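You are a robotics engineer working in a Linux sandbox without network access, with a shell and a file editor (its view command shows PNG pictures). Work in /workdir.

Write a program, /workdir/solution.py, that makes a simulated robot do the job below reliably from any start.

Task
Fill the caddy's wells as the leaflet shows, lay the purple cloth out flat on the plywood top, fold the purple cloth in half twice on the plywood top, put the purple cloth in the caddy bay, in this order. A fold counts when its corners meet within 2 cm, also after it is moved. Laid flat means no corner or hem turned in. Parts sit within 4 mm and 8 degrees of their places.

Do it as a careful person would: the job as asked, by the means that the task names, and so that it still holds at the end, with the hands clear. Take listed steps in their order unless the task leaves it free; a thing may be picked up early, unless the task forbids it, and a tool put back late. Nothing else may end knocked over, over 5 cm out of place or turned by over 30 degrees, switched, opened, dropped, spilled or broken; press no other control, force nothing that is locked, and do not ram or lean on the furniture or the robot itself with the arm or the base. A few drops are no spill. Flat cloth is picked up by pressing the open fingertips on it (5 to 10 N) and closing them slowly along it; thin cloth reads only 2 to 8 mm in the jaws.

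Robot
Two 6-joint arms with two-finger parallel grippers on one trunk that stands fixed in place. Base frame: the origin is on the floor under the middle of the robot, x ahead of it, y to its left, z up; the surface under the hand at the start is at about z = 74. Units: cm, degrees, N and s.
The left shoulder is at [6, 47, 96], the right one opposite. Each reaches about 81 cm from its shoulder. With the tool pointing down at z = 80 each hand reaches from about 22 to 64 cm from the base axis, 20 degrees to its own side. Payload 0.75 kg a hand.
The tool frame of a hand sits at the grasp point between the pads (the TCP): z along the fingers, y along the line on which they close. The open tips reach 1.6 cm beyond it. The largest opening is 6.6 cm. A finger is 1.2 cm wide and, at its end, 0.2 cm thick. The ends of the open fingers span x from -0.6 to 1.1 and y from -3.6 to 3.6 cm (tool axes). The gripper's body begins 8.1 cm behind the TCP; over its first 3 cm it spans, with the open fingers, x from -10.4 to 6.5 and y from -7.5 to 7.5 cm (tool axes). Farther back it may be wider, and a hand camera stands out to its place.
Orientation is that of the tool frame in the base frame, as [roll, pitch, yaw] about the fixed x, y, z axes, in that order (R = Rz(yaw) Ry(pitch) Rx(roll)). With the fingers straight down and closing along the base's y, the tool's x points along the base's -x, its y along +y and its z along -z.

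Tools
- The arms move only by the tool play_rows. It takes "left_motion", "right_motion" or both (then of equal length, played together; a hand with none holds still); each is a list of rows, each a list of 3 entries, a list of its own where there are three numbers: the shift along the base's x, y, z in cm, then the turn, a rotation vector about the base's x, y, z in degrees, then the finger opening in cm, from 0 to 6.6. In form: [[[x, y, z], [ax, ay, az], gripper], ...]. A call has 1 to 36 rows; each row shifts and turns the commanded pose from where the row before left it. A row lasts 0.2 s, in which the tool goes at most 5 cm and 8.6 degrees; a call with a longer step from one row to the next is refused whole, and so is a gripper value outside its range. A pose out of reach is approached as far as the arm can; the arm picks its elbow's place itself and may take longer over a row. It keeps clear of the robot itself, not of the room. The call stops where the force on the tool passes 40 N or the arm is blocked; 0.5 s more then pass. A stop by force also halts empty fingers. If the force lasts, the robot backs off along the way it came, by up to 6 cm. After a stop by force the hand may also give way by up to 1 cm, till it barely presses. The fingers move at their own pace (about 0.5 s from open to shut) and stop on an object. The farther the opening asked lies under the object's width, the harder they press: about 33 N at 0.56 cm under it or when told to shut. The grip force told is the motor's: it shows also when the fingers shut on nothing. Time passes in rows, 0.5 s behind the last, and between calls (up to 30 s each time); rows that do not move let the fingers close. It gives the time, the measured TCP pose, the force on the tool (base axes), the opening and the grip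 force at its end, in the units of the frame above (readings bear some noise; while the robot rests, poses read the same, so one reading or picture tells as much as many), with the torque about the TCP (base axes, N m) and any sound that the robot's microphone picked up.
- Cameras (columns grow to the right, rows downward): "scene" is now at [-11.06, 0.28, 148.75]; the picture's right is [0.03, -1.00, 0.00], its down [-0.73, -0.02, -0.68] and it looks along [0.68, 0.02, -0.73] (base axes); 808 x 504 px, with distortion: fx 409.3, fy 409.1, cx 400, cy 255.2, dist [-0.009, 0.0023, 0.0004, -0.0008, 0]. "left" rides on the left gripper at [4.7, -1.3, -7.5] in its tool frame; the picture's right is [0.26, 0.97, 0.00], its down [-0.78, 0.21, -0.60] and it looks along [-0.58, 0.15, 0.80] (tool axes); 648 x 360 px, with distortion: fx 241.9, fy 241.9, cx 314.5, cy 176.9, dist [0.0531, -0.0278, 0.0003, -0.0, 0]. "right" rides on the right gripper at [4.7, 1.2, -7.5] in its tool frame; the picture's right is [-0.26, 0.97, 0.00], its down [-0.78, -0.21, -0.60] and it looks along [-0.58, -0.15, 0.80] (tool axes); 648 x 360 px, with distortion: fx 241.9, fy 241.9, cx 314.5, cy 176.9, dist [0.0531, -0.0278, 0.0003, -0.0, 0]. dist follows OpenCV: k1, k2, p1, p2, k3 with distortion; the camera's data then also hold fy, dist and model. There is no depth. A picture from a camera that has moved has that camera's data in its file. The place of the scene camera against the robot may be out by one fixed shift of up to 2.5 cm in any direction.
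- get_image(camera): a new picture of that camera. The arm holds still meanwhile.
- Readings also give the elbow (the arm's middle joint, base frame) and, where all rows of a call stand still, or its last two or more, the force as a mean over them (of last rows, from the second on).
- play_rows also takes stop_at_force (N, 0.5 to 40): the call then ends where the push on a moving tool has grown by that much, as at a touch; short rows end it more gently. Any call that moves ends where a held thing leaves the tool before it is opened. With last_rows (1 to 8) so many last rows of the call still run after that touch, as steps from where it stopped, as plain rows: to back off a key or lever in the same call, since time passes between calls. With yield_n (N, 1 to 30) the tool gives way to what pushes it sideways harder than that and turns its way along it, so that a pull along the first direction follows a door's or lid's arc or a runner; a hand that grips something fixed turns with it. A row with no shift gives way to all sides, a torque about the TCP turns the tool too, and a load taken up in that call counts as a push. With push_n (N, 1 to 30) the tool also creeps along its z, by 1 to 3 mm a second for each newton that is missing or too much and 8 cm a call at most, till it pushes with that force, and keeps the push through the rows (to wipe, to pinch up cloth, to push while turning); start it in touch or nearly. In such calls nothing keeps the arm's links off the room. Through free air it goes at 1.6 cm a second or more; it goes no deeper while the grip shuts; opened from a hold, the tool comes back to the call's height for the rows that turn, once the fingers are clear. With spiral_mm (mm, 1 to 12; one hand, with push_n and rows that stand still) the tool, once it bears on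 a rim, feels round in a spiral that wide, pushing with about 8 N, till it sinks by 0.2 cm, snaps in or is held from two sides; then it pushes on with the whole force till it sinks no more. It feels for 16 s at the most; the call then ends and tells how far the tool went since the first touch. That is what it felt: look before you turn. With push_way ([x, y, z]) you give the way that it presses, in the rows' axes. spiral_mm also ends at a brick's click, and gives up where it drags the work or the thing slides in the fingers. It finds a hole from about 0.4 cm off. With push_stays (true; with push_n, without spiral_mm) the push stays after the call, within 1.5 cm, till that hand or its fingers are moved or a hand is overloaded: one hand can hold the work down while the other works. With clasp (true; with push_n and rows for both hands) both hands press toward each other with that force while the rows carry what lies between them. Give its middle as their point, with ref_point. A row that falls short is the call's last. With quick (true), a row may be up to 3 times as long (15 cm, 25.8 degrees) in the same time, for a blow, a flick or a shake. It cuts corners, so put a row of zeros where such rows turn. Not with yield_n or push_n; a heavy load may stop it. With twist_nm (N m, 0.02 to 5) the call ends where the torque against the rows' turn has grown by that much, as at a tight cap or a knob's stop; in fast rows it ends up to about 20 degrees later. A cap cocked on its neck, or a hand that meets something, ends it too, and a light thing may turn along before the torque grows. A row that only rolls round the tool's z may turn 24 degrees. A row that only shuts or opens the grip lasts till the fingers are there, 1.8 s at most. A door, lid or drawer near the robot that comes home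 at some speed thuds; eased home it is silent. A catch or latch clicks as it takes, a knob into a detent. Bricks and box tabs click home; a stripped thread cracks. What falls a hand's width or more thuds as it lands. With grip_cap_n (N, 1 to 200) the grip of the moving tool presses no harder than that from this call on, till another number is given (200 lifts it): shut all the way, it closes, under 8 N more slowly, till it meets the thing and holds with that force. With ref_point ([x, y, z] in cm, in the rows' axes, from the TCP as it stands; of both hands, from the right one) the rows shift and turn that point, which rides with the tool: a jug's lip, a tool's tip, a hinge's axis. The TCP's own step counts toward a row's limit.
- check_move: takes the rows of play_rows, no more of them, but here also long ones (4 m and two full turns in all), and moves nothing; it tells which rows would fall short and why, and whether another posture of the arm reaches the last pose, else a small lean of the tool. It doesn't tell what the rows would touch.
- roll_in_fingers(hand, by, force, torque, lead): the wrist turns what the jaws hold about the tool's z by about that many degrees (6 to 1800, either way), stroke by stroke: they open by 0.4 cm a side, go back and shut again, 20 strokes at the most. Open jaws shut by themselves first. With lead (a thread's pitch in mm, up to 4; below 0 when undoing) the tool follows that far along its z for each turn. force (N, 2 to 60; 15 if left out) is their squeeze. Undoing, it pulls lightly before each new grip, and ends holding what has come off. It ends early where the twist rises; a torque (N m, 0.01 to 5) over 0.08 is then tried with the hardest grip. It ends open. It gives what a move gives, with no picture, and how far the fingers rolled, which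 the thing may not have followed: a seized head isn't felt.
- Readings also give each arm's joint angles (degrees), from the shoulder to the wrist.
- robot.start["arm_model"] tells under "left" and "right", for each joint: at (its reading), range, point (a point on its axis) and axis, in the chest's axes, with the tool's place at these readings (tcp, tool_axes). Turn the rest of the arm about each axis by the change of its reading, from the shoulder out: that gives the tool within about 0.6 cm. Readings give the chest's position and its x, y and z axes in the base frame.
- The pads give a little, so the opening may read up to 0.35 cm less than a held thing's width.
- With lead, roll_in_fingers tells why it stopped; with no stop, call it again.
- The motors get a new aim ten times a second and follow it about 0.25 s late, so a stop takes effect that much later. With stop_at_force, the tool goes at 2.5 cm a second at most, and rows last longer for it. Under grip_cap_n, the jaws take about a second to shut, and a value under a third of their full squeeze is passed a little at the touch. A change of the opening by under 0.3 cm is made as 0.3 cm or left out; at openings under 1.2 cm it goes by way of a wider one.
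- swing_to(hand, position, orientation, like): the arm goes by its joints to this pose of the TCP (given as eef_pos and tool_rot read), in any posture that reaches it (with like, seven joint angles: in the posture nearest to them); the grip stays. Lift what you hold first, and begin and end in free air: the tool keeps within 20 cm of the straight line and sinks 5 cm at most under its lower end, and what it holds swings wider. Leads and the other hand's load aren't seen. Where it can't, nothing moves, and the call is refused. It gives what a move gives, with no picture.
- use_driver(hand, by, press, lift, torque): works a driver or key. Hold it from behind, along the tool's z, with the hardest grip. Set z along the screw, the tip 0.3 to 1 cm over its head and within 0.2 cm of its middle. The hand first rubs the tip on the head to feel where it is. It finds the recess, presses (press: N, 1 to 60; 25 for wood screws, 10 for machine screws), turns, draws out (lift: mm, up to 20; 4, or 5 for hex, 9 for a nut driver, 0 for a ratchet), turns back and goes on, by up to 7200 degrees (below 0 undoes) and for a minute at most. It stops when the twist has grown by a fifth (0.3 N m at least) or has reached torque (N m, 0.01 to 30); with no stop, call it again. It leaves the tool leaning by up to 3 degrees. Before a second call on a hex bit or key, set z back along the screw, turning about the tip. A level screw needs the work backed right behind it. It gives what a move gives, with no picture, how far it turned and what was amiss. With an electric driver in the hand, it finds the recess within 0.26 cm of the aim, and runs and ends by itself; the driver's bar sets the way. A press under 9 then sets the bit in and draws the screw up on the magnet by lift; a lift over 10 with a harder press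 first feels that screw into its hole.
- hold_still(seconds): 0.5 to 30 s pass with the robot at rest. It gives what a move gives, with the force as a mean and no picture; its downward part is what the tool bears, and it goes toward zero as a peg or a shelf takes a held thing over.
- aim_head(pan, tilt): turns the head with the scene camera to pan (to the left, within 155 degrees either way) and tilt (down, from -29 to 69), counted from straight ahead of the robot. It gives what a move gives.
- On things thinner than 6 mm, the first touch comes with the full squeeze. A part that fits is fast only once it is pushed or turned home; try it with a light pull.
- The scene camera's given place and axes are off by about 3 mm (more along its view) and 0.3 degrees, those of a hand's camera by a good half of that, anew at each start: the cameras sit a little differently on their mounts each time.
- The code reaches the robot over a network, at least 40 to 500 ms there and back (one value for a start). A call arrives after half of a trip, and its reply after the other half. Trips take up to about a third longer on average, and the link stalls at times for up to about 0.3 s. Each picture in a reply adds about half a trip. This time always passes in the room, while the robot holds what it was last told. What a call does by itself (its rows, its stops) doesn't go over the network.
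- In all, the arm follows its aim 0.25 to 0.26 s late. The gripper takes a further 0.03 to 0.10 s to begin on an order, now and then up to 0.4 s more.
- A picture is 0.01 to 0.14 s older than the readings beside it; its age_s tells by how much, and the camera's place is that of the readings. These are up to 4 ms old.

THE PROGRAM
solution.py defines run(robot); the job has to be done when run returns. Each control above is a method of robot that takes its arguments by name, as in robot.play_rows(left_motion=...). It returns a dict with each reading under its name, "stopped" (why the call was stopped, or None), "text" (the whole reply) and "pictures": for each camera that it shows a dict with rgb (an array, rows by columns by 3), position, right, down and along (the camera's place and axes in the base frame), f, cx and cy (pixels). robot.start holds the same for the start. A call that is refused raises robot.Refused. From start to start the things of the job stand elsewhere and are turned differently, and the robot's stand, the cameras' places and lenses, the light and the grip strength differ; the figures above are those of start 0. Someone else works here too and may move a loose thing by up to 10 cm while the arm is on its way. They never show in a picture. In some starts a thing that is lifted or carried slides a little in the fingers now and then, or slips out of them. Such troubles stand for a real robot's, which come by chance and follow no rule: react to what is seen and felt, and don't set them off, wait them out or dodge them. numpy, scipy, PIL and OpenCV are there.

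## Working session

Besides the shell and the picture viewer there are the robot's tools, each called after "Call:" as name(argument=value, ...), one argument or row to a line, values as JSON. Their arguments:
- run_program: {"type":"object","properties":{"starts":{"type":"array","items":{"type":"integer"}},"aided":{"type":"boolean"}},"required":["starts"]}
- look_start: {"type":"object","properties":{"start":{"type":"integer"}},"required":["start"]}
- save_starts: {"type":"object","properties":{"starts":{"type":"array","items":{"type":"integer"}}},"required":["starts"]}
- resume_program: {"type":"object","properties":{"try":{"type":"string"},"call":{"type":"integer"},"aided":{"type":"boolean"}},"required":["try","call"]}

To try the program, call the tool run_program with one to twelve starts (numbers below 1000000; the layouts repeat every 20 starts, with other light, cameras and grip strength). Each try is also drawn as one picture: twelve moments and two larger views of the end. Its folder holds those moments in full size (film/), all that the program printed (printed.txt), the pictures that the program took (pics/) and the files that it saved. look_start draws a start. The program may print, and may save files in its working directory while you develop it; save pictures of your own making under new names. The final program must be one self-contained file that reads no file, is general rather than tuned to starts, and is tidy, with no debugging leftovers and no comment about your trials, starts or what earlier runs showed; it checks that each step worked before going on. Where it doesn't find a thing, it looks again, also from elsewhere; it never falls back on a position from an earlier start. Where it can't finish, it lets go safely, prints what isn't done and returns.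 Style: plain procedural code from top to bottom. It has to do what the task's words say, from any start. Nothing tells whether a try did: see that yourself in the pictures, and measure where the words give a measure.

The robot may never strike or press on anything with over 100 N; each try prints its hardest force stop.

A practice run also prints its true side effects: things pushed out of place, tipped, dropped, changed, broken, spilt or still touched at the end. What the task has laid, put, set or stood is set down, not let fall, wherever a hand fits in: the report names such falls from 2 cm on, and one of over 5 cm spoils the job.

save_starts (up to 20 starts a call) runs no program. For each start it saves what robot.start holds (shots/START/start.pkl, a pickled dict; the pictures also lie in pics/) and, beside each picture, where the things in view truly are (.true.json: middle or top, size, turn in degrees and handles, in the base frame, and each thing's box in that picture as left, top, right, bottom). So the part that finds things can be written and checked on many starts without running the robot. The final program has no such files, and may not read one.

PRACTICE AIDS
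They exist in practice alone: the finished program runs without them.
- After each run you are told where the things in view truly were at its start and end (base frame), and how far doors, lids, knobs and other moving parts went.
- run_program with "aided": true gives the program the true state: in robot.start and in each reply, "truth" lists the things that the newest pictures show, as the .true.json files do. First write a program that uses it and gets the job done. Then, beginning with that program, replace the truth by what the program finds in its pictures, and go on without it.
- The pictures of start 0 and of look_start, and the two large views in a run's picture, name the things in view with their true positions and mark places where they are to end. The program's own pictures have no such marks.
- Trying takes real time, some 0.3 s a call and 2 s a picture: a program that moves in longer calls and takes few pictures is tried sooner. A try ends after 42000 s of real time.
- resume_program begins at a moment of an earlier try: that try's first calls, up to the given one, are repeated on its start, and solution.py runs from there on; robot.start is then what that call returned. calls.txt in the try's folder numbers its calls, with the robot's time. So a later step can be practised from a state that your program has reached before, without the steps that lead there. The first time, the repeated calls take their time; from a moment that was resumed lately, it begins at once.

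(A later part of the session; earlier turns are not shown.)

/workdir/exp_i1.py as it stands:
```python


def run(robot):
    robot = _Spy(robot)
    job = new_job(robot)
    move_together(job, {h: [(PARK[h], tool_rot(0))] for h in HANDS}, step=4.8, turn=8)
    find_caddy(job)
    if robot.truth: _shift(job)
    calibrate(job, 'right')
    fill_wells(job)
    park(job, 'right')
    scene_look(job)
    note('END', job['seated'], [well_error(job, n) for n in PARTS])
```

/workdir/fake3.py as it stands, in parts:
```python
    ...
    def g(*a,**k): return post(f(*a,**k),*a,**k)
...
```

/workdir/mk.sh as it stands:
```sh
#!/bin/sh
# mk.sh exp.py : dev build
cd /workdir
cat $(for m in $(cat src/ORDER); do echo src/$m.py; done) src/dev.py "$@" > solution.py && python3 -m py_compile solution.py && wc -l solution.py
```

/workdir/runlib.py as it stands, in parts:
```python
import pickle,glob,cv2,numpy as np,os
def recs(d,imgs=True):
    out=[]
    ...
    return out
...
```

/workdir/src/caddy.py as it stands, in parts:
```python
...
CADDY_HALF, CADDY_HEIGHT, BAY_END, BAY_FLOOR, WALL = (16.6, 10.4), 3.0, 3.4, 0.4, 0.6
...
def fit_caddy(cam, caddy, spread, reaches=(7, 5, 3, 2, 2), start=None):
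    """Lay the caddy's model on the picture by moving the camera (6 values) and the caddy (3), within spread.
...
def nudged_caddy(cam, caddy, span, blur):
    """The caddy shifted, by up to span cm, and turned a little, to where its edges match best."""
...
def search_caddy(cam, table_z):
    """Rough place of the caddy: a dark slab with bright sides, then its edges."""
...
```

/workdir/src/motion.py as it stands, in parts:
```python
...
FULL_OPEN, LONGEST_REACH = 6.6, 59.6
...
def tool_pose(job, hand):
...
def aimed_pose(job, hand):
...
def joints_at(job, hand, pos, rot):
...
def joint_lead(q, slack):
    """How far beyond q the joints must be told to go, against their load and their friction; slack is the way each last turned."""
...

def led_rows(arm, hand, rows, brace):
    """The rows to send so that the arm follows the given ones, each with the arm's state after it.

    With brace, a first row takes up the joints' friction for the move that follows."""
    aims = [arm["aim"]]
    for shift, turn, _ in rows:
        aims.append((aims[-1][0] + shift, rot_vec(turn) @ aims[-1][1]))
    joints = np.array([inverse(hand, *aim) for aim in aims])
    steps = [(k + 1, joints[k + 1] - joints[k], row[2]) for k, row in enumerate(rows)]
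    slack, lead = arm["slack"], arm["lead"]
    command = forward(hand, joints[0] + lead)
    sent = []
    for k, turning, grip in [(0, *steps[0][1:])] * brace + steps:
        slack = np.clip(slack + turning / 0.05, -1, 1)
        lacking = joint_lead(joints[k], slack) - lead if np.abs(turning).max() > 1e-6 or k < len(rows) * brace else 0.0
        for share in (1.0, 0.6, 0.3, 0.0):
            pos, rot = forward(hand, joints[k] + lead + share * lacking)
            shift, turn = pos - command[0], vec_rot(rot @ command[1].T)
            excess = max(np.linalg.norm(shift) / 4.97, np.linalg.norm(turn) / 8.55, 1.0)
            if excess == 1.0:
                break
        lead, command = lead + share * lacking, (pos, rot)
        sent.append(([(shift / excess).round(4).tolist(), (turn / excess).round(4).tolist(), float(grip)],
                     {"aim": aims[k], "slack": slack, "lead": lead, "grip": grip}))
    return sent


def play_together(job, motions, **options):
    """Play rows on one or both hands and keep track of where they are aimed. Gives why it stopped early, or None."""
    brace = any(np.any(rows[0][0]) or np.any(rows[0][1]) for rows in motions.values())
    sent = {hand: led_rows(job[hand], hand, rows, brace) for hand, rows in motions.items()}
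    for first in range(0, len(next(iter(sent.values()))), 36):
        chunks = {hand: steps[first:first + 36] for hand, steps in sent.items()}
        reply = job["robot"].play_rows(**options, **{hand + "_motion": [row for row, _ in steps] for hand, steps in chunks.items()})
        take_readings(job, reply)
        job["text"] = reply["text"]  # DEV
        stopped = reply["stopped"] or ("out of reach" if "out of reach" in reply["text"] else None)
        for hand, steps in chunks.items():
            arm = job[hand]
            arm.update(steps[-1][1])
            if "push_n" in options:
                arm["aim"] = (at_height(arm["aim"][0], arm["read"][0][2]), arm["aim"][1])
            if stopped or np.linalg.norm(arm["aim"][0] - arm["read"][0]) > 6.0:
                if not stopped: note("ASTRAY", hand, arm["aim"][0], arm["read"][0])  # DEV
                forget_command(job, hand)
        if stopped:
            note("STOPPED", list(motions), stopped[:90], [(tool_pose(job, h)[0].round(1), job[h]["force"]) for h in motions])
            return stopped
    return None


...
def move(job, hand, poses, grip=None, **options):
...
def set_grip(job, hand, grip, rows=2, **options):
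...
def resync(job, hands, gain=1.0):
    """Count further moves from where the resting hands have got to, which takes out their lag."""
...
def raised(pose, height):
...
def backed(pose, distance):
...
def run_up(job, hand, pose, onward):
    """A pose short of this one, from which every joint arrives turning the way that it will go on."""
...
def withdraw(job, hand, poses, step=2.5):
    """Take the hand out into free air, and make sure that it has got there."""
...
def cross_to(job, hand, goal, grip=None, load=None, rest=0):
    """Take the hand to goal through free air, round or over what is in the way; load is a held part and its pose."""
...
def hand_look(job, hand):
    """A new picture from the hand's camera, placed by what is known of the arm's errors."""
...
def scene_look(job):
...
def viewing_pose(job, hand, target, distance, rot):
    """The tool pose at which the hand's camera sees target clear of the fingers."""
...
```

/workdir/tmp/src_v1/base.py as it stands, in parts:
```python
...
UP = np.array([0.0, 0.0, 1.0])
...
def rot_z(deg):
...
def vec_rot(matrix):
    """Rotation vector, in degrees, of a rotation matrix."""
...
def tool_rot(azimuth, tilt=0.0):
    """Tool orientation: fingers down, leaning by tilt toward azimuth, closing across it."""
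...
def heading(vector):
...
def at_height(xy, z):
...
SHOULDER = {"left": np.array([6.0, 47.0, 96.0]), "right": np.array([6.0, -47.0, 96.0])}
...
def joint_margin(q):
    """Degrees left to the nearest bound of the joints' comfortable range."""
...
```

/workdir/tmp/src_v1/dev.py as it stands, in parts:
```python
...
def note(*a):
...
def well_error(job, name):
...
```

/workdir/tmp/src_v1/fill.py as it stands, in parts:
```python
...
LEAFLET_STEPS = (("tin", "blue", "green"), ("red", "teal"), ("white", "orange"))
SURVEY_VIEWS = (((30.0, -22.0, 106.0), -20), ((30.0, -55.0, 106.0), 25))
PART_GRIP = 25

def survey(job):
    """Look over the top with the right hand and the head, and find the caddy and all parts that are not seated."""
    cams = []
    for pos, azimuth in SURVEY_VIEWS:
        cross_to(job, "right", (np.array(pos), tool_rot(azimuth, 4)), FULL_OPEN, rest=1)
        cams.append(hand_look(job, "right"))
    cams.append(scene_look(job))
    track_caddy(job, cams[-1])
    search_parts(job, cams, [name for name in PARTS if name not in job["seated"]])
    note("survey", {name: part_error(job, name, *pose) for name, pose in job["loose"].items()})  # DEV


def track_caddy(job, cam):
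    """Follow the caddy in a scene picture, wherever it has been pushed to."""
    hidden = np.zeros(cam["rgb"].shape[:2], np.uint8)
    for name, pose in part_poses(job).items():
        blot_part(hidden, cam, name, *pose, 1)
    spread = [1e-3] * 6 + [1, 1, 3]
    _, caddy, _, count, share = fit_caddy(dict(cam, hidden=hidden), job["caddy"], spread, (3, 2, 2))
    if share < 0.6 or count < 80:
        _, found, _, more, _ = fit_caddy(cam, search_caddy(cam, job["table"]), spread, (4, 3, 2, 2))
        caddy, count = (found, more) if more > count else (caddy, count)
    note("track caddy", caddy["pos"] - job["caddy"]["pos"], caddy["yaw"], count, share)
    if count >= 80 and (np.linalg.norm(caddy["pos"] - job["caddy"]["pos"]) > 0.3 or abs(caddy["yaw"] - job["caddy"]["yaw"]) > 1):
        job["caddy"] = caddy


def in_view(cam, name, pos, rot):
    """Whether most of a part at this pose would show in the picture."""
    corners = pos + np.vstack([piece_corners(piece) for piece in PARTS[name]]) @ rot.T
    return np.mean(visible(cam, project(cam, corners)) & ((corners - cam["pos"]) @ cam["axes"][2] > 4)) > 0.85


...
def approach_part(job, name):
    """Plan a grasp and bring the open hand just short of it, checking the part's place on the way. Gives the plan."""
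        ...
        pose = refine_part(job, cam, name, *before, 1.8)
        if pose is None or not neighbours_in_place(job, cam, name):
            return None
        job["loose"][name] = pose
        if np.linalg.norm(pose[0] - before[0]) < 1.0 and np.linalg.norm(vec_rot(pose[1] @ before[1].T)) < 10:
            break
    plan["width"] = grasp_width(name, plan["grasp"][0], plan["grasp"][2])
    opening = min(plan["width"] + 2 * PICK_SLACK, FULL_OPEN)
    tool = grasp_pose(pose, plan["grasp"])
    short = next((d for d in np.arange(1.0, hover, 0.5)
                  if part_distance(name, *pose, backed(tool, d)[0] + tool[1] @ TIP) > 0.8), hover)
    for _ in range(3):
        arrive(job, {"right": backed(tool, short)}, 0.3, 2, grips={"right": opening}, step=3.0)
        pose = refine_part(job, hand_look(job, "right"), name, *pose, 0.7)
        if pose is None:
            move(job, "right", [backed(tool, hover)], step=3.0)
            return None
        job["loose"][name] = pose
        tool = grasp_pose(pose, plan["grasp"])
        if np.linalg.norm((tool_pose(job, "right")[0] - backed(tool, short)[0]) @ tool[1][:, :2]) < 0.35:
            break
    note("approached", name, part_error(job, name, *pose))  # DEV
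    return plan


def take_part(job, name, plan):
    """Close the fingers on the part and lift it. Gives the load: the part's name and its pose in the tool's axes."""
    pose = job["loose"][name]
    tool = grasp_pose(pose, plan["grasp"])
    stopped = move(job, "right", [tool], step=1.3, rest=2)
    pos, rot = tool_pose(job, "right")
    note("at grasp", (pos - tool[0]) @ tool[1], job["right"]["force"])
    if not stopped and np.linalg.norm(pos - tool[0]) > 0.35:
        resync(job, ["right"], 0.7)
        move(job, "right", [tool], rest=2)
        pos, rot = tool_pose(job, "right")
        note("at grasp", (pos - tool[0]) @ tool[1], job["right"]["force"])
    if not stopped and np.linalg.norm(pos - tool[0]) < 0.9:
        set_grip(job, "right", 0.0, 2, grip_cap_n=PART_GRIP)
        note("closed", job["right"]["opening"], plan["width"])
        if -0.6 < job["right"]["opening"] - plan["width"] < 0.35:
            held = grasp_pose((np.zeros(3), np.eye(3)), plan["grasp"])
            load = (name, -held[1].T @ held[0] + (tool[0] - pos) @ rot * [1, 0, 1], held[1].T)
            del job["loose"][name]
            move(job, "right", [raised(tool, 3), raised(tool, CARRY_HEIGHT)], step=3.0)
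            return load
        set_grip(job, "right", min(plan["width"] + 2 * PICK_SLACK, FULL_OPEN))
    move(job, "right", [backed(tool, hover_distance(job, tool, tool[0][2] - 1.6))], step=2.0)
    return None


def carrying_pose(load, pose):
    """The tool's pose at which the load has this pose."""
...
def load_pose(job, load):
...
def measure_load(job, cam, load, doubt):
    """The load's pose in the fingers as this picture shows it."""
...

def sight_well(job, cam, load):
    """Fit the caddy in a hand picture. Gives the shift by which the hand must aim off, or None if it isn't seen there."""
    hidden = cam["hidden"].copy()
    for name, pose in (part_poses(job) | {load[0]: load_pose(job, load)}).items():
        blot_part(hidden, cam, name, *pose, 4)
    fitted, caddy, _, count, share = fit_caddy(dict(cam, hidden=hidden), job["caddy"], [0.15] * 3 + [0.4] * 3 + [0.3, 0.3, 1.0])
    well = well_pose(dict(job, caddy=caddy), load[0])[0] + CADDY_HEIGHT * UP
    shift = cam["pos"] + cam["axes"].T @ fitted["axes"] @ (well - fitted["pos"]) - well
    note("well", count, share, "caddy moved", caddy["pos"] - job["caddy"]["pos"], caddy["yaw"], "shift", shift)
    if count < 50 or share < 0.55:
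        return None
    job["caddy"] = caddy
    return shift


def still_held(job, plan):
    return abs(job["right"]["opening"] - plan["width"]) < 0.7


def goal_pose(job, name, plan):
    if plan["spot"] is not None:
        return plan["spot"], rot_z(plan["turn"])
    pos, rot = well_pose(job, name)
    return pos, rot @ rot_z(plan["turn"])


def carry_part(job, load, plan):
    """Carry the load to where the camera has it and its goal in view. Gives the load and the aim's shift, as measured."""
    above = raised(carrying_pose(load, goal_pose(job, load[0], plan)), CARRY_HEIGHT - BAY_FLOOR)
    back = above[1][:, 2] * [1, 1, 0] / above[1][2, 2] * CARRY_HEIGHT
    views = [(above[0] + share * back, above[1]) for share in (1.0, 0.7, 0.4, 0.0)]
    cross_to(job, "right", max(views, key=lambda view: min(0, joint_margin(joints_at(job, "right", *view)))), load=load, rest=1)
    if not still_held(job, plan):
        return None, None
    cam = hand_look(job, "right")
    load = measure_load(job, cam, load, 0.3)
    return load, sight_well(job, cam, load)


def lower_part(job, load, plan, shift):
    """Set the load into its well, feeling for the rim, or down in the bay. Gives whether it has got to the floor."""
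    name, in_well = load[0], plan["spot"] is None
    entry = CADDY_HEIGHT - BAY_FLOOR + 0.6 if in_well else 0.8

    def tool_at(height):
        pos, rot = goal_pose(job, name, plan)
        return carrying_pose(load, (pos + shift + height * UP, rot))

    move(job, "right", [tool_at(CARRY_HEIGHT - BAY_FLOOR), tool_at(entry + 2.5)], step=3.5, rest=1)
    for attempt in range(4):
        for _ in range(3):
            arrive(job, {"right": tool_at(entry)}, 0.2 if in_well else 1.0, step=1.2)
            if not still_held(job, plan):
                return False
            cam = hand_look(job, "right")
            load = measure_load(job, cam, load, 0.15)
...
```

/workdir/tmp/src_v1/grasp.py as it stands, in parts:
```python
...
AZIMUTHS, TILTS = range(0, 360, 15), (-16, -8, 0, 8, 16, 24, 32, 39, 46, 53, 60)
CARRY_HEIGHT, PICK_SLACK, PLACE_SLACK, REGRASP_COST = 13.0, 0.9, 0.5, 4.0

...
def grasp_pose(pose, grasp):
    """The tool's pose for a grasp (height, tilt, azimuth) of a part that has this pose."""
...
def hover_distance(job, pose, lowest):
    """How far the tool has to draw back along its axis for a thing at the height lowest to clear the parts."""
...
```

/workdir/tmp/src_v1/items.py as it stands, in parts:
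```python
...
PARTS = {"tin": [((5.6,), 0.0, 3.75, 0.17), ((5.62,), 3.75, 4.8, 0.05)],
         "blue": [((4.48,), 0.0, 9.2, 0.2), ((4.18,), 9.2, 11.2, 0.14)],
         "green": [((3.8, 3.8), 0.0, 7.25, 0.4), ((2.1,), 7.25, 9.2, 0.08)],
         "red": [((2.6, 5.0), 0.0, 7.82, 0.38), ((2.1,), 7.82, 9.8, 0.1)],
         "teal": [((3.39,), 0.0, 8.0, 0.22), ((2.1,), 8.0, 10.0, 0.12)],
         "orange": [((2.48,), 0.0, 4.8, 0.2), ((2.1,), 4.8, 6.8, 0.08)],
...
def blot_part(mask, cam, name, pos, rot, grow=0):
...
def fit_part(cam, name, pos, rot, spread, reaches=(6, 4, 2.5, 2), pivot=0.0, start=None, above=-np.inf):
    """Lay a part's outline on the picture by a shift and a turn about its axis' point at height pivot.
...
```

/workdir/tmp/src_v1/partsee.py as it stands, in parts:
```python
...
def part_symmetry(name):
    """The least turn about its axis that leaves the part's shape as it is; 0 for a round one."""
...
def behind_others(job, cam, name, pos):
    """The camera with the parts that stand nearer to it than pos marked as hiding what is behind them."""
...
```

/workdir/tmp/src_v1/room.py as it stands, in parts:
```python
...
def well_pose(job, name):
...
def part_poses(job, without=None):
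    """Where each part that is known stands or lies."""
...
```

```bash
cd /workdir && python3 - <<'E'
s=open('src/motion.py').read()
s=s.replace("lacking = joint_lead(joints[k], slack) - lead if np.abs(turning).max() > 1e-6 or k < len(rows) * brace else 0.0","lacking = (joint_lead(joints[k], slack) - lead) * moving")
s=s.replace("def led_rows(arm, hand, rows, brace):","def led_rows(arm, hand, rows, moving):").replace("With brace, a first row takes up the joints' friction for the move that follows.","A move gets one more row in front, which takes up the joints' friction.")
s=s.replace("[(0, *steps[0][1:])] * brace + steps","[(0, *steps[0][1:])] * moving + steps")
s=s.replace("brace = any(np.any(rows[0][0]) or np.any(rows[0][1]) for rows in motions.values())","moving = any(np.any(shift) or np.any(turn) for rows in motions.values() for shift, turn, _ in rows)").replace("led_rows(job[hand], hand, rows, brace)","led_rows(job[hand], hand, rows, moving)")
open('src/motion.py','w').write(s)

s=open('src/fill.py').read()
a=s.index('def track_caddy');b=s.index('def in_view')
s=s[:a]+'''def with_parts_hidden(job, cam, caddy, load=None):
    """The camera with what the parts cover marked as hidden, if the caddy stands there."""
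    hidden = cam["hidden"].copy() if "hidden" in cam else np.zeros(cam["rgb"].shape[:2], np.uint8)
    held = {load[0]: load_pose(job, load)} if load else {}
    for name, pose in (part_poses(dict(job, caddy=caddy)) | held).items():
        blot_part(hidden, cam, name, *pose, 4 if "hand" in cam else 1)
    return dict(cam, hidden=hidden)


def track_caddy(job, cam):
    """Follow the caddy in a scene picture, wherever it has been pushed to. Gives whether it was seen."""
    def fit_from(caddy):
        return fit_caddy(with_parts_hidden(job, cam, caddy), caddy, [1e-3] * 6 + [1, 1, 3], (3, 2, 2))

    _, caddy, _, count, share = fit_from(job["caddy"])
    if share < 0.7 or count < 80:
        starts = (job["caddy"], nudged_caddy(cam, job["caddy"], 2.4, 1.3), search_caddy(cam, job["table"]))
        _, caddy, _, count, share = max(map(fit_from, starts), key=lambda fit: fit[3] * fit[4])
    note("track caddy", caddy["pos"] - job["caddy"]["pos"], caddy["yaw"], count, share)
    seen = count >= 80 and share > 0.55
    if seen and (np.linalg.norm(caddy["pos"] - job["caddy"]["pos"]) > 0.5 or abs(caddy["yaw"] - job["caddy"]["yaw"]) > 1.5):
        job["caddy"] = caddy
    return seen


def sight_caddy(job, cam, load=None):
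    """Follow the caddy in a hand's picture. Gives the camera as it stands against the caddy, or None if that isn't seen."""
    def fit_from(caddy):
        return fit_caddy(with_parts_hidden(job, cam, caddy, load), caddy, [0.15] * 2 + [0.25] + [0.35] * 3 + [0.4, 0.4, 1.0])

    starts = (job["caddy"], nudged_caddy(with_parts_hidden(job, cam, job["caddy"], load), job["caddy"], 1.4, 2.2))
    fits = [fit_from(start) for start in starts]
    fitted, caddy, _, count, share = fits[int(fits[1][3] * fits[1][4] > 1.15 * fits[0][3] * fits[0][4])]
    note("sight", [(f[3], round(f[4], 2)) for f in fits], "caddy moved", caddy["pos"] - job["caddy"]["pos"], caddy["yaw"], "cam", fitted["pos"] - cam["pos"])
    if count < 35 or share < 0.55:
        return None
    job["caddy"] = caddy
    return fitted


'''+s[b:]
s=s.replace('''    tool = grasp_pose(pose, plan["grasp"])
    stopped = move(job, "right", [tool], step=1.3, rest=2)''','''    tool = grasp_pose(pose, plan["grasp"])
    stopped = move(job, "right", [tool], step=1.3, rest=2)''')
s=s.replace('''    move(job, "right", [backed(tool, hover_distance(job, tool, tool[0][2] - 1.6))], step=2.0)
    return None''','''    withdraw(job, "right", [backed(tool, hover_distance(job, tool, tool[0][2] - 1.6))])
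    return None''')
s=s.replace('''            move(job, "right", [backed(tool, hover)], step=3.0)
            return None''','''            withdraw(job, "right", [backed(tool, hover)])
            return None''')
s=s.replace('''            move(job, "right", [raised(tool, 3), raised(tool, CARRY_HEIGHT)], step=3.0)
''','''            withdraw(job, "right", [raised(tool, 3), raised(tool, CARRY_HEIGHT)], step=3.0)
''')
a=s.index('def sight_well')
s=s[:a]+'''def still_held(job, plan):
    return abs(job["right"]["opening"] - plan["width"]) < 0.7


def well_in_view(job, cam, load, plan):
    """The pose that the load is to have in its well, as the arm has to aim for it; None if the caddy isn't seen."""
    fitted = sight_caddy(job, cam, load)
    if fitted is None:
        return None
    pos, rot = well_pose(job, load[0])
    turn = cam["axes"].T @ fitted["axes"]
    rim = cam["pos"] + turn @ (pos + WELL_DEPTH * UP - fitted["pos"])
    return rim - WELL_DEPTH * UP, rot_z(heading(turn @ rot[:, 0]) + plan["turn"])


def carry_to(job, load, goal):
    """Carry the load high up to where the camera has goal in view."""
    above = raised(carrying_pose(load, goal), CARRY_HEIGHT + job["table"] - goal[0][2])
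    back = above[1][:, 2] * [1, 1, 0] / above[1][2, 2] * CARRY_HEIGHT
    views = [(above[0] + share * back, above[1]) for share in (1.0, 0.7, 0.4, 0.0)]
    cross_to(job, "right", max(views, key=lambda view: min(0, joint_margin(joints_at(job, "right", *view)))), load=load, rest=2)
    resync(job, ["right"])


def sink(job, pose):
    """Lower the hand to pose. Gives by how much it has stayed above it."""
    lag = tool_pose(job, "right")[0][2] - aimed_pose(job, "right")[0][2]
    move(job, "right", [pose], step=0.7, rest=2)
    return tool_pose(job, "right")[0][2] - pose[0][2] - lag


def insert_part(job, load, plan, goal):
    """Bring the load over its well until the camera shows it in line, and lower it in. Gives whether it is in."""
    def tool_at(height):
        return carrying_pose(load, (goal[0] + at_height(nudges[blocked], height), goal[1]))

    nudges, blocked, looks = ((0, 0), (0, 0), (0.2, 0), (-0.2, 0), (0, 0.2), (0, -0.2), (0, 0)), 0, 0
    way = [tool_at(CARRY_HEIGHT - BAY_FLOOR)]
    while blocked < len(nudges) - 1:
        entry = tool_at(WELL_DEPTH + 0.9)
        move(job, "right", way + [run_up(job, "right", entry, raised(entry, -2))], step=3.0)
        move(job, "right", [entry], step=1.1, rest=2)
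        if not still_held(job, plan):
            break
        cam = hand_look(job, "right")
        resync(job, ["right"])
        load = measure_load(job, cam, load, 0.15)
        goal = well_in_view(job, cam, load, plan) or goal
        way, looks = [], looks + 1
        pos, rot = load_pose(job, load)
        miss, skew = pos - goal[0] - at_height(nudges[blocked], WELL_DEPTH), vec_rot(rot @ goal[1].T)
        note("entry", miss, skew, "true", well_error(job, load[0]))
        turned_off = abs(skew[2]) * (part_symmetry(load[0]) > 0)
        if looks < 5 and (np.linalg.norm(miss[:2]) + 0.04 * turned_off > 0.09 + 0.02 * looks or np.linalg.norm(skew[:2]) > 2):
            continue
        start = aimed_pose(job, "right")
        above = sink(job, raised(start, -miss[2] - 0.8))
        note("in by 0.8?", above, job["right"]["force"], "true", well_error(job, load[0]))
        if above < 0.35 and still_held(job, plan):
            above += sink(job, raised(start, -miss[2] - WELL_DEPTH + 0.1))
            note("down?", above, job["right"]["force"], "true", well_error(job, load[0]))
            if above < 1.2:
                return True
        way, blocked, looks = [raised(start, 0.8)], blocked + 1, 0
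    withdraw(job, "right", [tool_at(CARRY_HEIGHT - BAY_FLOOR)])
    return False


def set_down(job, load, goal):
    """Set the load down on the top or in the bay."""
    tool = carrying_pose(load, goal)
    move(job, "right", [raised(tool, CARRY_HEIGHT + job["table"] - goal[0][2]), raised(tool, 2.0)], step=3.0, rest=2)
    resync(job, ["right"])
    sink(job, raised(carrying_pose(measure_load(job, hand_look(job, "right"), load, 0.15), goal), -0.25))


def release_part(job, plan):
    """Open the fingers a little and draw back along them."""
    set_grip(job, "right", min(plan["width"] + 2 * PLACE_SLACK, FULL_OPEN))
    tool = aimed_pose(job, "right")
    hover = hover_distance(job, tool, tool[0][2] - 1.6)
    withdraw(job, "right", [backed(tool, 0.3 * hover), backed(tool, hover)])


def is_seated(job, cam, name):
    """Whether the picture shows the part upright and down in its well."""
    cam = sight_caddy(job, cam) or cam
    pos, rot = well_pose(job, name)
    cam = behind_others(job, cam, name, pos)
    found, axes, count, share = fit_part(cam, name, pos, rot, [0.3, 0.3, 0.8, 3, 3, 2], (7, 5, 3, 2), 1.5, above=pos[2] + WELL_DEPTH + 0.4)
    note("seated?", name, found - pos, vec_rot(axes @ rot.T), count, share, "true", well_error(job, name))
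    return count >= 20 and share > 0.45 and np.abs(found - pos).max() < 0.7 and axes[2, 2] > math.cos(math.radians(8))


def check_well(job, name):
    """Look at a part's well from close by, and count the part as seated if it is."""
    pos, rot = well_pose(job, name)
    job["loose"].pop(name, None)
    job["seated"].add(name)
    tools = [tool_rot(heading(pos - SHOULDER["right"]) + swing, tilt) for tilt in (25, 35, 45) for swing in (0, -25, 25)]
    views = [viewing_pose(job, "right", pos + 5 * UP, distance, tool) for distance in (21, 24) for tool in tools]
    cross_to(job, "right", max(views, key=lambda view: min(0, joint_margin(joints_at(job, "right", *view)))
                               + min(0, view[0][2] - job["table"] - CARRY_HEIGHT - 2)), FULL_OPEN, rest=1)
    if not is_seated(job, hand_look(job, "right"), name):
        job["seated"].discard(name)
    return name in job["seated"]


def transfer_part(job, name):
    """One go at a part: into its well, or to the bay for a better grasp. False if things were not as expected."""
    plan = approach_part(job, name)
    origin = job["loose"].get(name)
    load = plan and take_part(job, name, plan)
    if not load:
        return False
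    goal = None
    for _ in range(2 if plan["spot"] is None else 0):
        pos, rot = well_pose(job, name)
        carry_to(job, load, (pos, rot @ rot_z(plan["turn"])))
        if not still_held(job, plan):
            break
        cam = hand_look(job, "right")
        load = measure_load(job, cam, load, 0.3)
        goal = well_in_view(job, cam, load, plan)
        if goal or not track_caddy(job, scene_look(job)):
            break
    if goal and insert_part(job, load, plan, goal):
        job["seated"].add(name)
        release_part(job, plan)
        if not is_seated(job, hand_look(job, "right"), name):
            check_well(job, name)
        return name in job["seated"]
    goal = origin if plan["spot"] is None else (plan["spot"], rot_z(plan["turn"]))
    if still_held(job, plan):
        carry_to(job, load, goal)
    if not still_held(job, plan):
        set_grip(job, "right", FULL_OPEN)
        return False
    set_down(job, measure_load(job, hand_look(job, "right"), load, 0.3), goal)
    release_part(job, plan)
    job["loose"][name] = goal
    return True


def fill_wells(job):
    """Put the parts into their wells in the leaflet's order."""
    survey(job)
    for name in [name for step in LEAFLET_STEPS for name in step]:
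        for _ in range(5):
            if name in job["seated"]:
                break
            if name not in job["loose"] or not transfer_part(job, name):
                survey(job)
    return len(job["seated"]) == len(PARTS)
'''
s=s.replace('''    note("survey", {name''','''    for name, pose in list(job["loose"].items()):
        if np.linalg.norm((pose[0] - well_pose(job, name)[0])[:2]) < 2.5 and not check_well(job, name):
            job["loose"][name] = pose
    note("survey", {name''')
s=s.replace('PART_GRIP = 25','PART_GRIP, WELL_DEPTH = 25, CADDY_HEIGHT - BAY_FLOOR')
open('src/fill.py','w').write(s)
s=open('src/grasp.py').read()
s=s.replace("= 13.0, 0.9, 0.5, 4.0","= 13.4, 0.9, 0.6, 4.0")
open('src/grasp.py','w').write(s)
E
cat fake.py; grep -n "plan .*inf\|plan .*cost': [0-9][0-9]" runs/021_start*/log.txt | cut -c1-200 | head -40
```

```text
# dry run of solution.py against a kinematic fake (replays recorded pictures): catches plain errors
import sys,os,numpy as np,lib0
from runlib import *
src=open('/workdir/solution.py').read();G={};exec(compile(src,'solution.py','exec'),G)
R=recs('/workdir/runs/'+sys.argv[1],False);os.chdir('/tmp')
class Fake:
    class Refused(Exception): pass
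    def __init__(s):
        s.start=R[0]['reply'];[getrgb(p) for p in s.start['pictures'].values()]
        s.pose={h:G['reading'](s.start,h) for h in ('left','right')};s.g={'left':6.6,'right':6.6};s.t=0
        s.pics={c:[r['reply'] for r in R[1:] if c in r['reply']['pictures']] for c in ('scene','left','right')}
    def rep(s):
        d=dict(t=s.t,stopped=None,text='',pictures={})
        for h,(p,r) in s.pose.items():
            d.update({h+'_eef_pos':list(p),h+'_tool_rot':list(G['Rotation'].from_matrix(r).as_euler('xyz',degrees=True)),h+'_opening':max(.2,s.g[h]),h+'_contact_force':[0,0,0],h+'_gripper_force':0})
        return d
    def play_rows(s,**k):
        for h in s.pose:
            rows=k.get(h+'_motion',[]);assert len(rows)<=36
            for a,b,g in rows:
                assert np.linalg.norm(a)<=5*(3 if k.get("quick") else 1) and np.linalg.norm(b)<=8.6*(3 if k.get("quick") else 1) and 0<=g<=6.6,(a,b,g)
                s.pose[h]=(s.pose[h][0]+a,G['rot_vec'](b)@s.pose[h][1]);s.g[h]=g;s.t+=.2
        return s.rep()
    def aim_head(s,**k): return s.rep()
    def hold_still(s,**k): return s.rep()
    def get_image(s,camera):
        L=s.pics[camera];r=L.pop(0) if len(L)>1 else L[0];getrgb(r['pictures'][camera]);return r
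if os.path.exists('log.txt'): os.remove('log.txt')
G['run'](Fake())
runs/021_start10/log.txt:134:[102 213 707] plan blue {'cost': inf, 'grasp': (6.3999999999999995, -16, 0), 'turn': 0, 'spot': None} least inf 2.76
runs/021_start10/log.txt:149:[107 222 732] plan blue {'cost': inf, 'grasp': (6.3999999999999995, -16, 0), 'turn': 0, 'spot': None} least inf 2.76
runs/021_start10/log.txt:164:[112 232 757] plan blue {'cost': inf, 'grasp': (6.3999999999999995, -16, 0), 'turn': 0, 'spot': None} least inf 2.76
runs/021_start10/log.txt:277:[187 418 1419] plan red {'cost': inf, 'grasp': (5.000000000000001, -16, 0), 'turn': 0, 'spot': None} least inf 2.49
runs/021_start10/log.txt:292:[192 425 1440] plan red {'cost': inf, 'grasp': (5.000000000000001, -16, 0), 'turn': 0, 'spot': None} least inf 2.49
runs/021_start13/log.txt:427:[296 584 2072] plan teal {'cost': 503.0377113176379, 'grasp': (5.2, 60, 0), 'turn': 75, 'spot': None} least 498.89 2.67
runs/021_start13/log.txt:440:[301 591 2095] plan teal {'cost': 488.85220575093433, 'grasp': (5.2, 60, 0), 'turn': 75, 'spot': None} least 484.71 2.67
runs/021_start14/log.txt:150:[118 245 819] plan green {'cost': inf, 'grasp': (4.3999999999999995, -16, 0), 'turn': 0, 'spot': None} least inf 2.66
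runs/021_start14/log.txt:163:[123 253 843] plan green {'cost': inf, 'grasp': (4.3999999999999995, -16, 0), 'turn': 0, 'spot': None} least inf 2.66
runs/021_start14/log.txt:176:[128 261 863] plan green {'cost': inf, 'grasp': (4.3999999999999995, -16, 0), 'turn': 0, 'spot': None} least inf 2.66
runs/021_start16/log.txt:158:[123 285 875] plan green {'cost': inf, 'grasp': (4.3999999999999995, -16, 0), 'turn': 0, 'spot': None} least inf 2.3
runs/021_start16/log.txt:171:[128 294 900] plan green {'cost': inf, 'grasp': (4.3999999999999995, -16, 0), 'turn': 0, 'spot': None} least inf 2.3
runs/021_start16/log.txt:184:[133 304 924] plan green {'cost': inf, 'grasp': (4.3999999999999995, -16, 0), 'turn': 0, 'spot': None} least inf 2.3
runs/021_start17/log.txt:277:[176 367 1163] plan red {'cost': 11.446092595839382, 'grasp': (9.25, 46, 285), 'turn': 90, 'spot': array([46.23541941, -7.21820869, 74.4       ])} least 1.02 3.39
runs/021_start17/log.txt:335:[229 483 1624] plan teal {'cost': 11.705196868452406, 'grasp': (5.2, 53, 0), 'turn': 60, 'spot': None} least 5.44 2.77
runs/021_start17/log.txt:339:[231 489 1641] plan teal {'cost': 134.46035907394574, 'grasp': (9.45, 60, 0), 'turn': 345, 'spot': None} least 128.84 2.77
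runs/021_start17/log.txt:352:[236 498 1664] plan teal {'cost': 10.770156455083779, 'grasp': (5.2, 53, 0), 'turn': 90, 'spot': None} least 7.01 2.77
runs/021_start17/log.txt:356:[238 506 1688] plan teal {'cost': 137.29719605042715, 'grasp': (9.45, 60, 0), 'turn': 345, 'spot': None} least 131.69 2.77
runs/021_start17/log.txt:369:[243 515 1713] plan teal {'cost': 10.770156455083779, 'grasp': (5.2, 53, 0), 'turn': 90, 'spot': None} least 7.01 2.77
runs/021_start17/log.txt:373:[245 522 1729] plan teal {'cost': 135.88259682327475, 'grasp': (9.45, 60, 0), 'turn': 345, 'spot': None} least 130.27 2.77
runs/021_start17/log.txt:386:[250 531 1757] plan teal {'cost': 10.968865052896497, 'grasp': (5.2, 53, 0), 'turn': 60, 'spot': None} least 7.16 2.77
runs/021_start17/log.txt:389:[252 539 1781] plan teal {'cost': 138.4299870528934, 'grasp': (9.45, 60, 0), 'turn': 345, 'spot': None} least 132.82 2.77
runs/021_start19/log.txt:436:[262 559 1892] plan green {'cost': 10.13807997565862, 'grasp': (8.649999999999999, 53, 15), 'turn': 315, 'spot': array([ 32.59608151, -10.4256293 ,  74.4       ])} least 1
runs/021_start19/log.txt:707:[420 927 3250] plan white {'cost': 125.43769719077382, 'grasp': (4.8, 16, 270), 'turn': 180, 'spot': None} least 0.24 124.75
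runs/021_start19/log.txt:724:[425 935 3279] plan white {'cost': 155.418962959526, 'grasp': (4.8, 16, 270), 'turn': 180, 'spot': None} least 0.24 154.73
runs/021_start19/log.txt:741:[430 944 3308] plan white {'cost': 155.418962959526, 'grasp': (4.8, 16, 270), 'turn': 180, 'spot': None} least 0.24 154.73
runs/021_start19/log.txt:758:[435 952 3335] plan white {'cost': 155.418962959526, 'grasp': (4.8, 16, 270), 'turn': 180, 'spot': None} least 0.24 154.73
runs/021_start19/log.txt:775:[440 960 3365] plan orange {'cost': 10.51916672912183, 'grasp': (4.05, 24, 30), 'turn': 210, 'spot': None} least 0.71 4.88
runs/021_start3/log.txt:217:[171 352 1216] plan red {'cost': inf, 'grasp': (5.000000000000001, -16, 0), 'turn': 0, 'spot': None} least inf 2.68
runs/021_start3/log.txt:228:[176 359 1238] plan red {'cost': inf, 'grasp': (5.000000000000001, -16, 0), 'turn': 0, 'spot': None} least inf 2.68
runs/021_start3/log.txt:239:[181 366 1259] plan red {'cost': inf, 'grasp': (5.000000000000001, -16, 0), 'turn': 0, 'spot': None} least inf 2.68
runs/021_start3/log.txt:393:[296 630 2419] plan white {'cost': 35.194363785869236, 'grasp': (4.8, -16, 0), 'turn': 180, 'spot': None} least 32.23 1.86
runs/021_start3/log.txt:407:[303 646 2462] plan white {'cost': 53.73741505889791, 'grasp': (4.8, -16, 0), 'turn': 180, 'spot': None} least 50.77 1.86
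runs/021_start3/log.txt:511:[374 804 3144] plan orange {'cost': inf, 'grasp': (4.05, -16, 0), 'turn': 0, 'spot': None} least inf 1.72
runs/021_start3/log.txt:522:[379 812 3165] plan orange {'cost': 37.5971394766502, 'grasp': (6.25, 8, 90), 'turn': 330, 'spot': None} least 34.91 1.64
runs/021_start8/log.txt:69:[63 148 428] plan green {'cost': 10.146231533369432, 'grasp': (4.3999999999999995, 8, 0), 'turn': 30, 'spot': array([41.99840802, -1.68357238, 74.4       ])} least 0.17 4.25
runs/021_start8/log.txt:151:[130 284 808] plan green {'cost': 11.779163105361054, 'grasp': (8.649999999999999, 32, 315), 'turn': 90, 'spot': array([41.72766307, -1.24911728, 74.4       ])} least 2.0 3
runs/021_start8/log.txt:167:[140 302 853] plan red {'cost': 12.340417210918623, 'grasp': (9.25, 39, 240), 'turn': 180, 'spot': None} least 0.04 7.12
runs/021_start8/log.txt:169:[142 313 876] plan red {'cost': 13.101527633993925, 'grasp': (9.25, 0, 240), 'turn': 165, 'spot': array([39.08225953, -4.64055357, 74.4       ])} least 0.02 7.12
runs/021_start8/log.txt:272:[220 491 1529] plan red {'cost': inf, 'grasp': (5.000000000000001, -16, 0), 'turn': 0, 'spot': None} least inf 5.16
```

```bash
cd /workdir && sed -i "s/^wrapf('lower_part'.*/wrapf('sight_caddy',lambda r,job,cam,load=None:cam);wrapf('measure_load',lambda r,job,cam,load,d:load)/" fake3.py && ./mk.sh exp_i1.py && time python3 fake3.py 010_start1 && tail -32 /tmp/log.txt | cut -c1-200
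```

```text
1946 solution.py
[310 283 34] search white 1.0 False 1.14 [58.9, -44.3, 74.0]
[310 283 35] search white 1.0 True 1.16 [61.73, -45.54, 76.1]
[310 283 35] search white 0.8899999856948853 False 1.13 [47.0, -51.25, 74.0]
[310 283 35] search white 0.8899999856948853 True 1.15 [49.55, -53.8, 76.1]
[310 283 35] search white 0.699999988079071 False 0.94 [82.0, -49.0, 74.0]
[310 283 35] search white 0.699999988079071 True 0.94 [79.95, -51.05, 75.1]
[310 283 35] survey {'blue': ([0.0, 0.0, 0.0], 0, 0), 'orange': ([0.0, 0.0, 0.0], 0, 0), 'white': ([0.0, 0.0, 0.0], 0, 0)}
[310 283 36] plan orange {'cost': 3.075962007880049, 'grasp': (4.05, -16, 45), 'turn': 210, 'spot': None} least 0.0 2.75
[312 285 36] refine orange [41.09, -32.91, 74.0] -25.0 (14, 0.24561403508771928) 0.0 0.68
[313 286 36] arrive [[-0.03, -0.1, -1.86]]
[314 286 36] refine orange [40.27, -33.37, 74.01] -25.0 (8, 0.23529411764705882) 0.0 0.61
[315 287 36] arrive [[0.19, -0.06, 0.56]]
[316 287 36] refine orange [40.13, -33.43, 74.01] -25.0 (19, 0.38) 0.0 0.65
[316 287 36] approached orange ([0.0, 0.0, 0.0], 0, 0)
[317 289 36] at grasp [-0.1, 0.1, 0.86] [0.0, 0.0, 0.0]
[318 290 36] at grasp [-0.06, -0.09, -0.69] [0.0, 0.0, 0.0]
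[319 290 36] closed 2.48 2.48
[320 292 36] withdrawn [0.26, -0.0, 0.87]
[323 296 36] load orange [-0.61, -0.0, -0.22] [0.01, -6.53, 0.0] 13 0.31 ([15.51, 17.45, 13.06], 0, 0)
[323 296 36] sight [(17, 0.19), (13, 0.14)] caddy moved [0.15, 0.11, 0.0] 0.02 cam [-0.02, -0.02, -0.03]
[326 298 37] load orange [0.09, 0.0, 0.03] [-0.03, 0.58, -0.01] 4 0.1 ([16.48, 21.11, 3.55], 0, 0)
[326 298 37] sight [(3, 0.04), (8, 0.14)] caddy moved [0.98, 1.06, 0.0] 3.76 cam [0.01, -0.0, -0.08]
[326 298 37] entry [-0.21, -0.08, 0.56] [-0.26, 0.49, 0.25] true None
[329 300 37] load orange [0.09, 0.0, 0.03] [-0.03, 0.58, -0.01] 4 0.1 ([16.66, 21.18, 3.9], 0, 0)
[329 300 37] sight [(2, 0.03), (8, 0.13)] caddy moved [1.29, 1.36, 0.0] 2.67 cam [0.01, -0.02, 0.06]
[329 300 37] entry [-0.0, -0.0, 0.9] [0.0, 0.0, -0.0] true None
[330 301 37] in by 0.8? -0.0 [0.0, 0.0, 0.0] true None
[331 302 37] down? -0.0 [0.0, 0.0, 0.0] true None
[333 304 37] withdrawn [0.35, -0.17, 1.96]
[335 305 37] sight [(10, 0.12), (16, 0.15)] caddy moved [-0.51, -1.09, 0.0] 3.23 cam [-0.03, 0.01, -0.05]
[335 305 37] seated? orange [-0.1, 0.08, 0.47] [0.67, 1.95, 0.0] 11 0.26 true None
[337 309 37] END {'teal', 'green', 'tin', 'orange', 'red'} [None, None, None, None, None, None, None]
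real	0m37.961s
user	0m44.217s
sys	0m0.672s
```

```bash
cd /workdir && python3 - <<'E'
s=open('fake.py').read()
s=s.replace("s.pose[h]=(s.pose[h][0]+a,G['rot_vec'](b)@s.pose[h][1]);s.g[h]=g;s.t+=.2",
"""s.cmd[h]=(s.cmd[h][0]+a,G['rot_vec'](b)@s.cmd[h][1]);s.g[h]=g;s.t+=.2
                qc=G['inverse'](h,*s.cmd[h]);q=G['inverse'](h,*s.pose[h]);one=np.ones(6)
                s.pose[h]=G['forward'](h,np.clip(q,qc-G['joint_lead'](qc,one),qc-G['joint_lead'](qc,-one)))""")
s=s.replace(";s.g={'left':6.6",";s.cmd=dict(s.pose);s.g={'left':6.6")
open('fake.py','w').write(s)
E
python3 fake3.py 010_start1 && grep "arrive\|withdr\|at grasp\|entry\|cross\|END" /tmp/log.txt | cut -c1-150 | head -40
```

```text
[23 28 6] arrive [[-0.02, 0.02, -0.2]]
[25 29 6] at grasp [0.03, -0.0, 0.02] [0.0, 0.0, 0.0]
[27 31 6] withdrawn [-0.01, 0.0, -0.03]
[32 37 7] entry [0.0, 0.0, 0.9] [0.0, -0.0, -0.0] true None
[36 41 7] withdrawn [-0.0, -0.0, 0.01]
[40 44 8] arrive [[-0.0, 0.0, -0.01]]
[42 46 8] at grasp [0.0, 0.0, 0.0] [0.0, 0.0, 0.0]
[44 48 8] withdrawn [0.01, -0.02, 0.02]
[49 52 9] entry [0.0, 0.0, 0.88] [-0.01, 0.01, 0.0] true None
[53 57 9] withdrawn [0.0, 0.0, 0.02]
[57 61 11] arrive [[-0.01, -0.01, -0.02]]
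[59 62 11] at grasp [0.0, -0.0, 0.0] [0.0, 0.0, 0.0]
[61 65 11] withdrawn [-0.0, -0.0, -0.0]
[66 69 12] entry [0.0, 0.0, 0.9] [0.0, -0.0, 0.0] true None
[70 74 12] withdrawn [-0.0, -0.0, 0.01]
[74 77 17] arrive [[0.0, 0.0, -0.01]]
[76 78 17] at grasp [-0.0, 0.0, 0.0] [0.0, 0.0, 0.0]
[78 80 17] withdrawn [-0.0, 0.0, 0.02]
[85 87 18] withdrawn [-0.0, 0.0, 0.01]
[85 87 18] cross right 0 2 0.98
[88 91 18] arrive [[0.0, -0.01, -0.02]]
[90 92 18] at grasp [0.0, -0.0, 0.0] [0.0, 0.0, 0.0]
[92 94 18] withdrawn [0.0, -0.0, 0.01]
[97 98 19] entry [0.0, 0.0, 0.9] [0.0, -0.0, 0.0] true None
[101 102 19] withdrawn [-0.0, -0.0, 0.01]
[105 106 21] arrive [[0.0, 0.0, -0.01]]
[107 108 21] at grasp [0.01, -0.0, 0.0] [0.0, 0.0, 0.0]
[109 110 21] withdrawn [-0.0, -0.0, -0.0]
[114 115 22] entry [0.0, 0.0, 0.9] [0.0, -0.0, 0.0] true None
[118 120 22] withdrawn [-0.0, 0.01, 0.02]
[122 123 22] arrive [[0.0, -0.01, -0.02]]
[124 124 22] at grasp [0.0, -0.0, 0.0] [0.0, 0.0, 0.0]
[126 126 22] withdrawn [0.0, 0.0, 0.02]
[131 131 23] entry [-0.0, -0.0, 0.88] [-0.01, 0.02, -0.0] true None
[135 136 23] withdrawn [-0.0, -0.0, 0.01]
[139 140 24] arrive [[0.0, -0.0, -0.01]]
[141 141 24] at grasp [-0.0, -0.0, 0.0] [0.0, 0.0, 0.0]
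[143 143 24] withdrawn [-0.0, -0.0, 0.0]
[148 149 26] entry [0.0, 0.0, 0.9] [0.0, -0.0, 0.0] true None
[152 154 26] withdrawn [-0.02, -0.01, -0.03]
```

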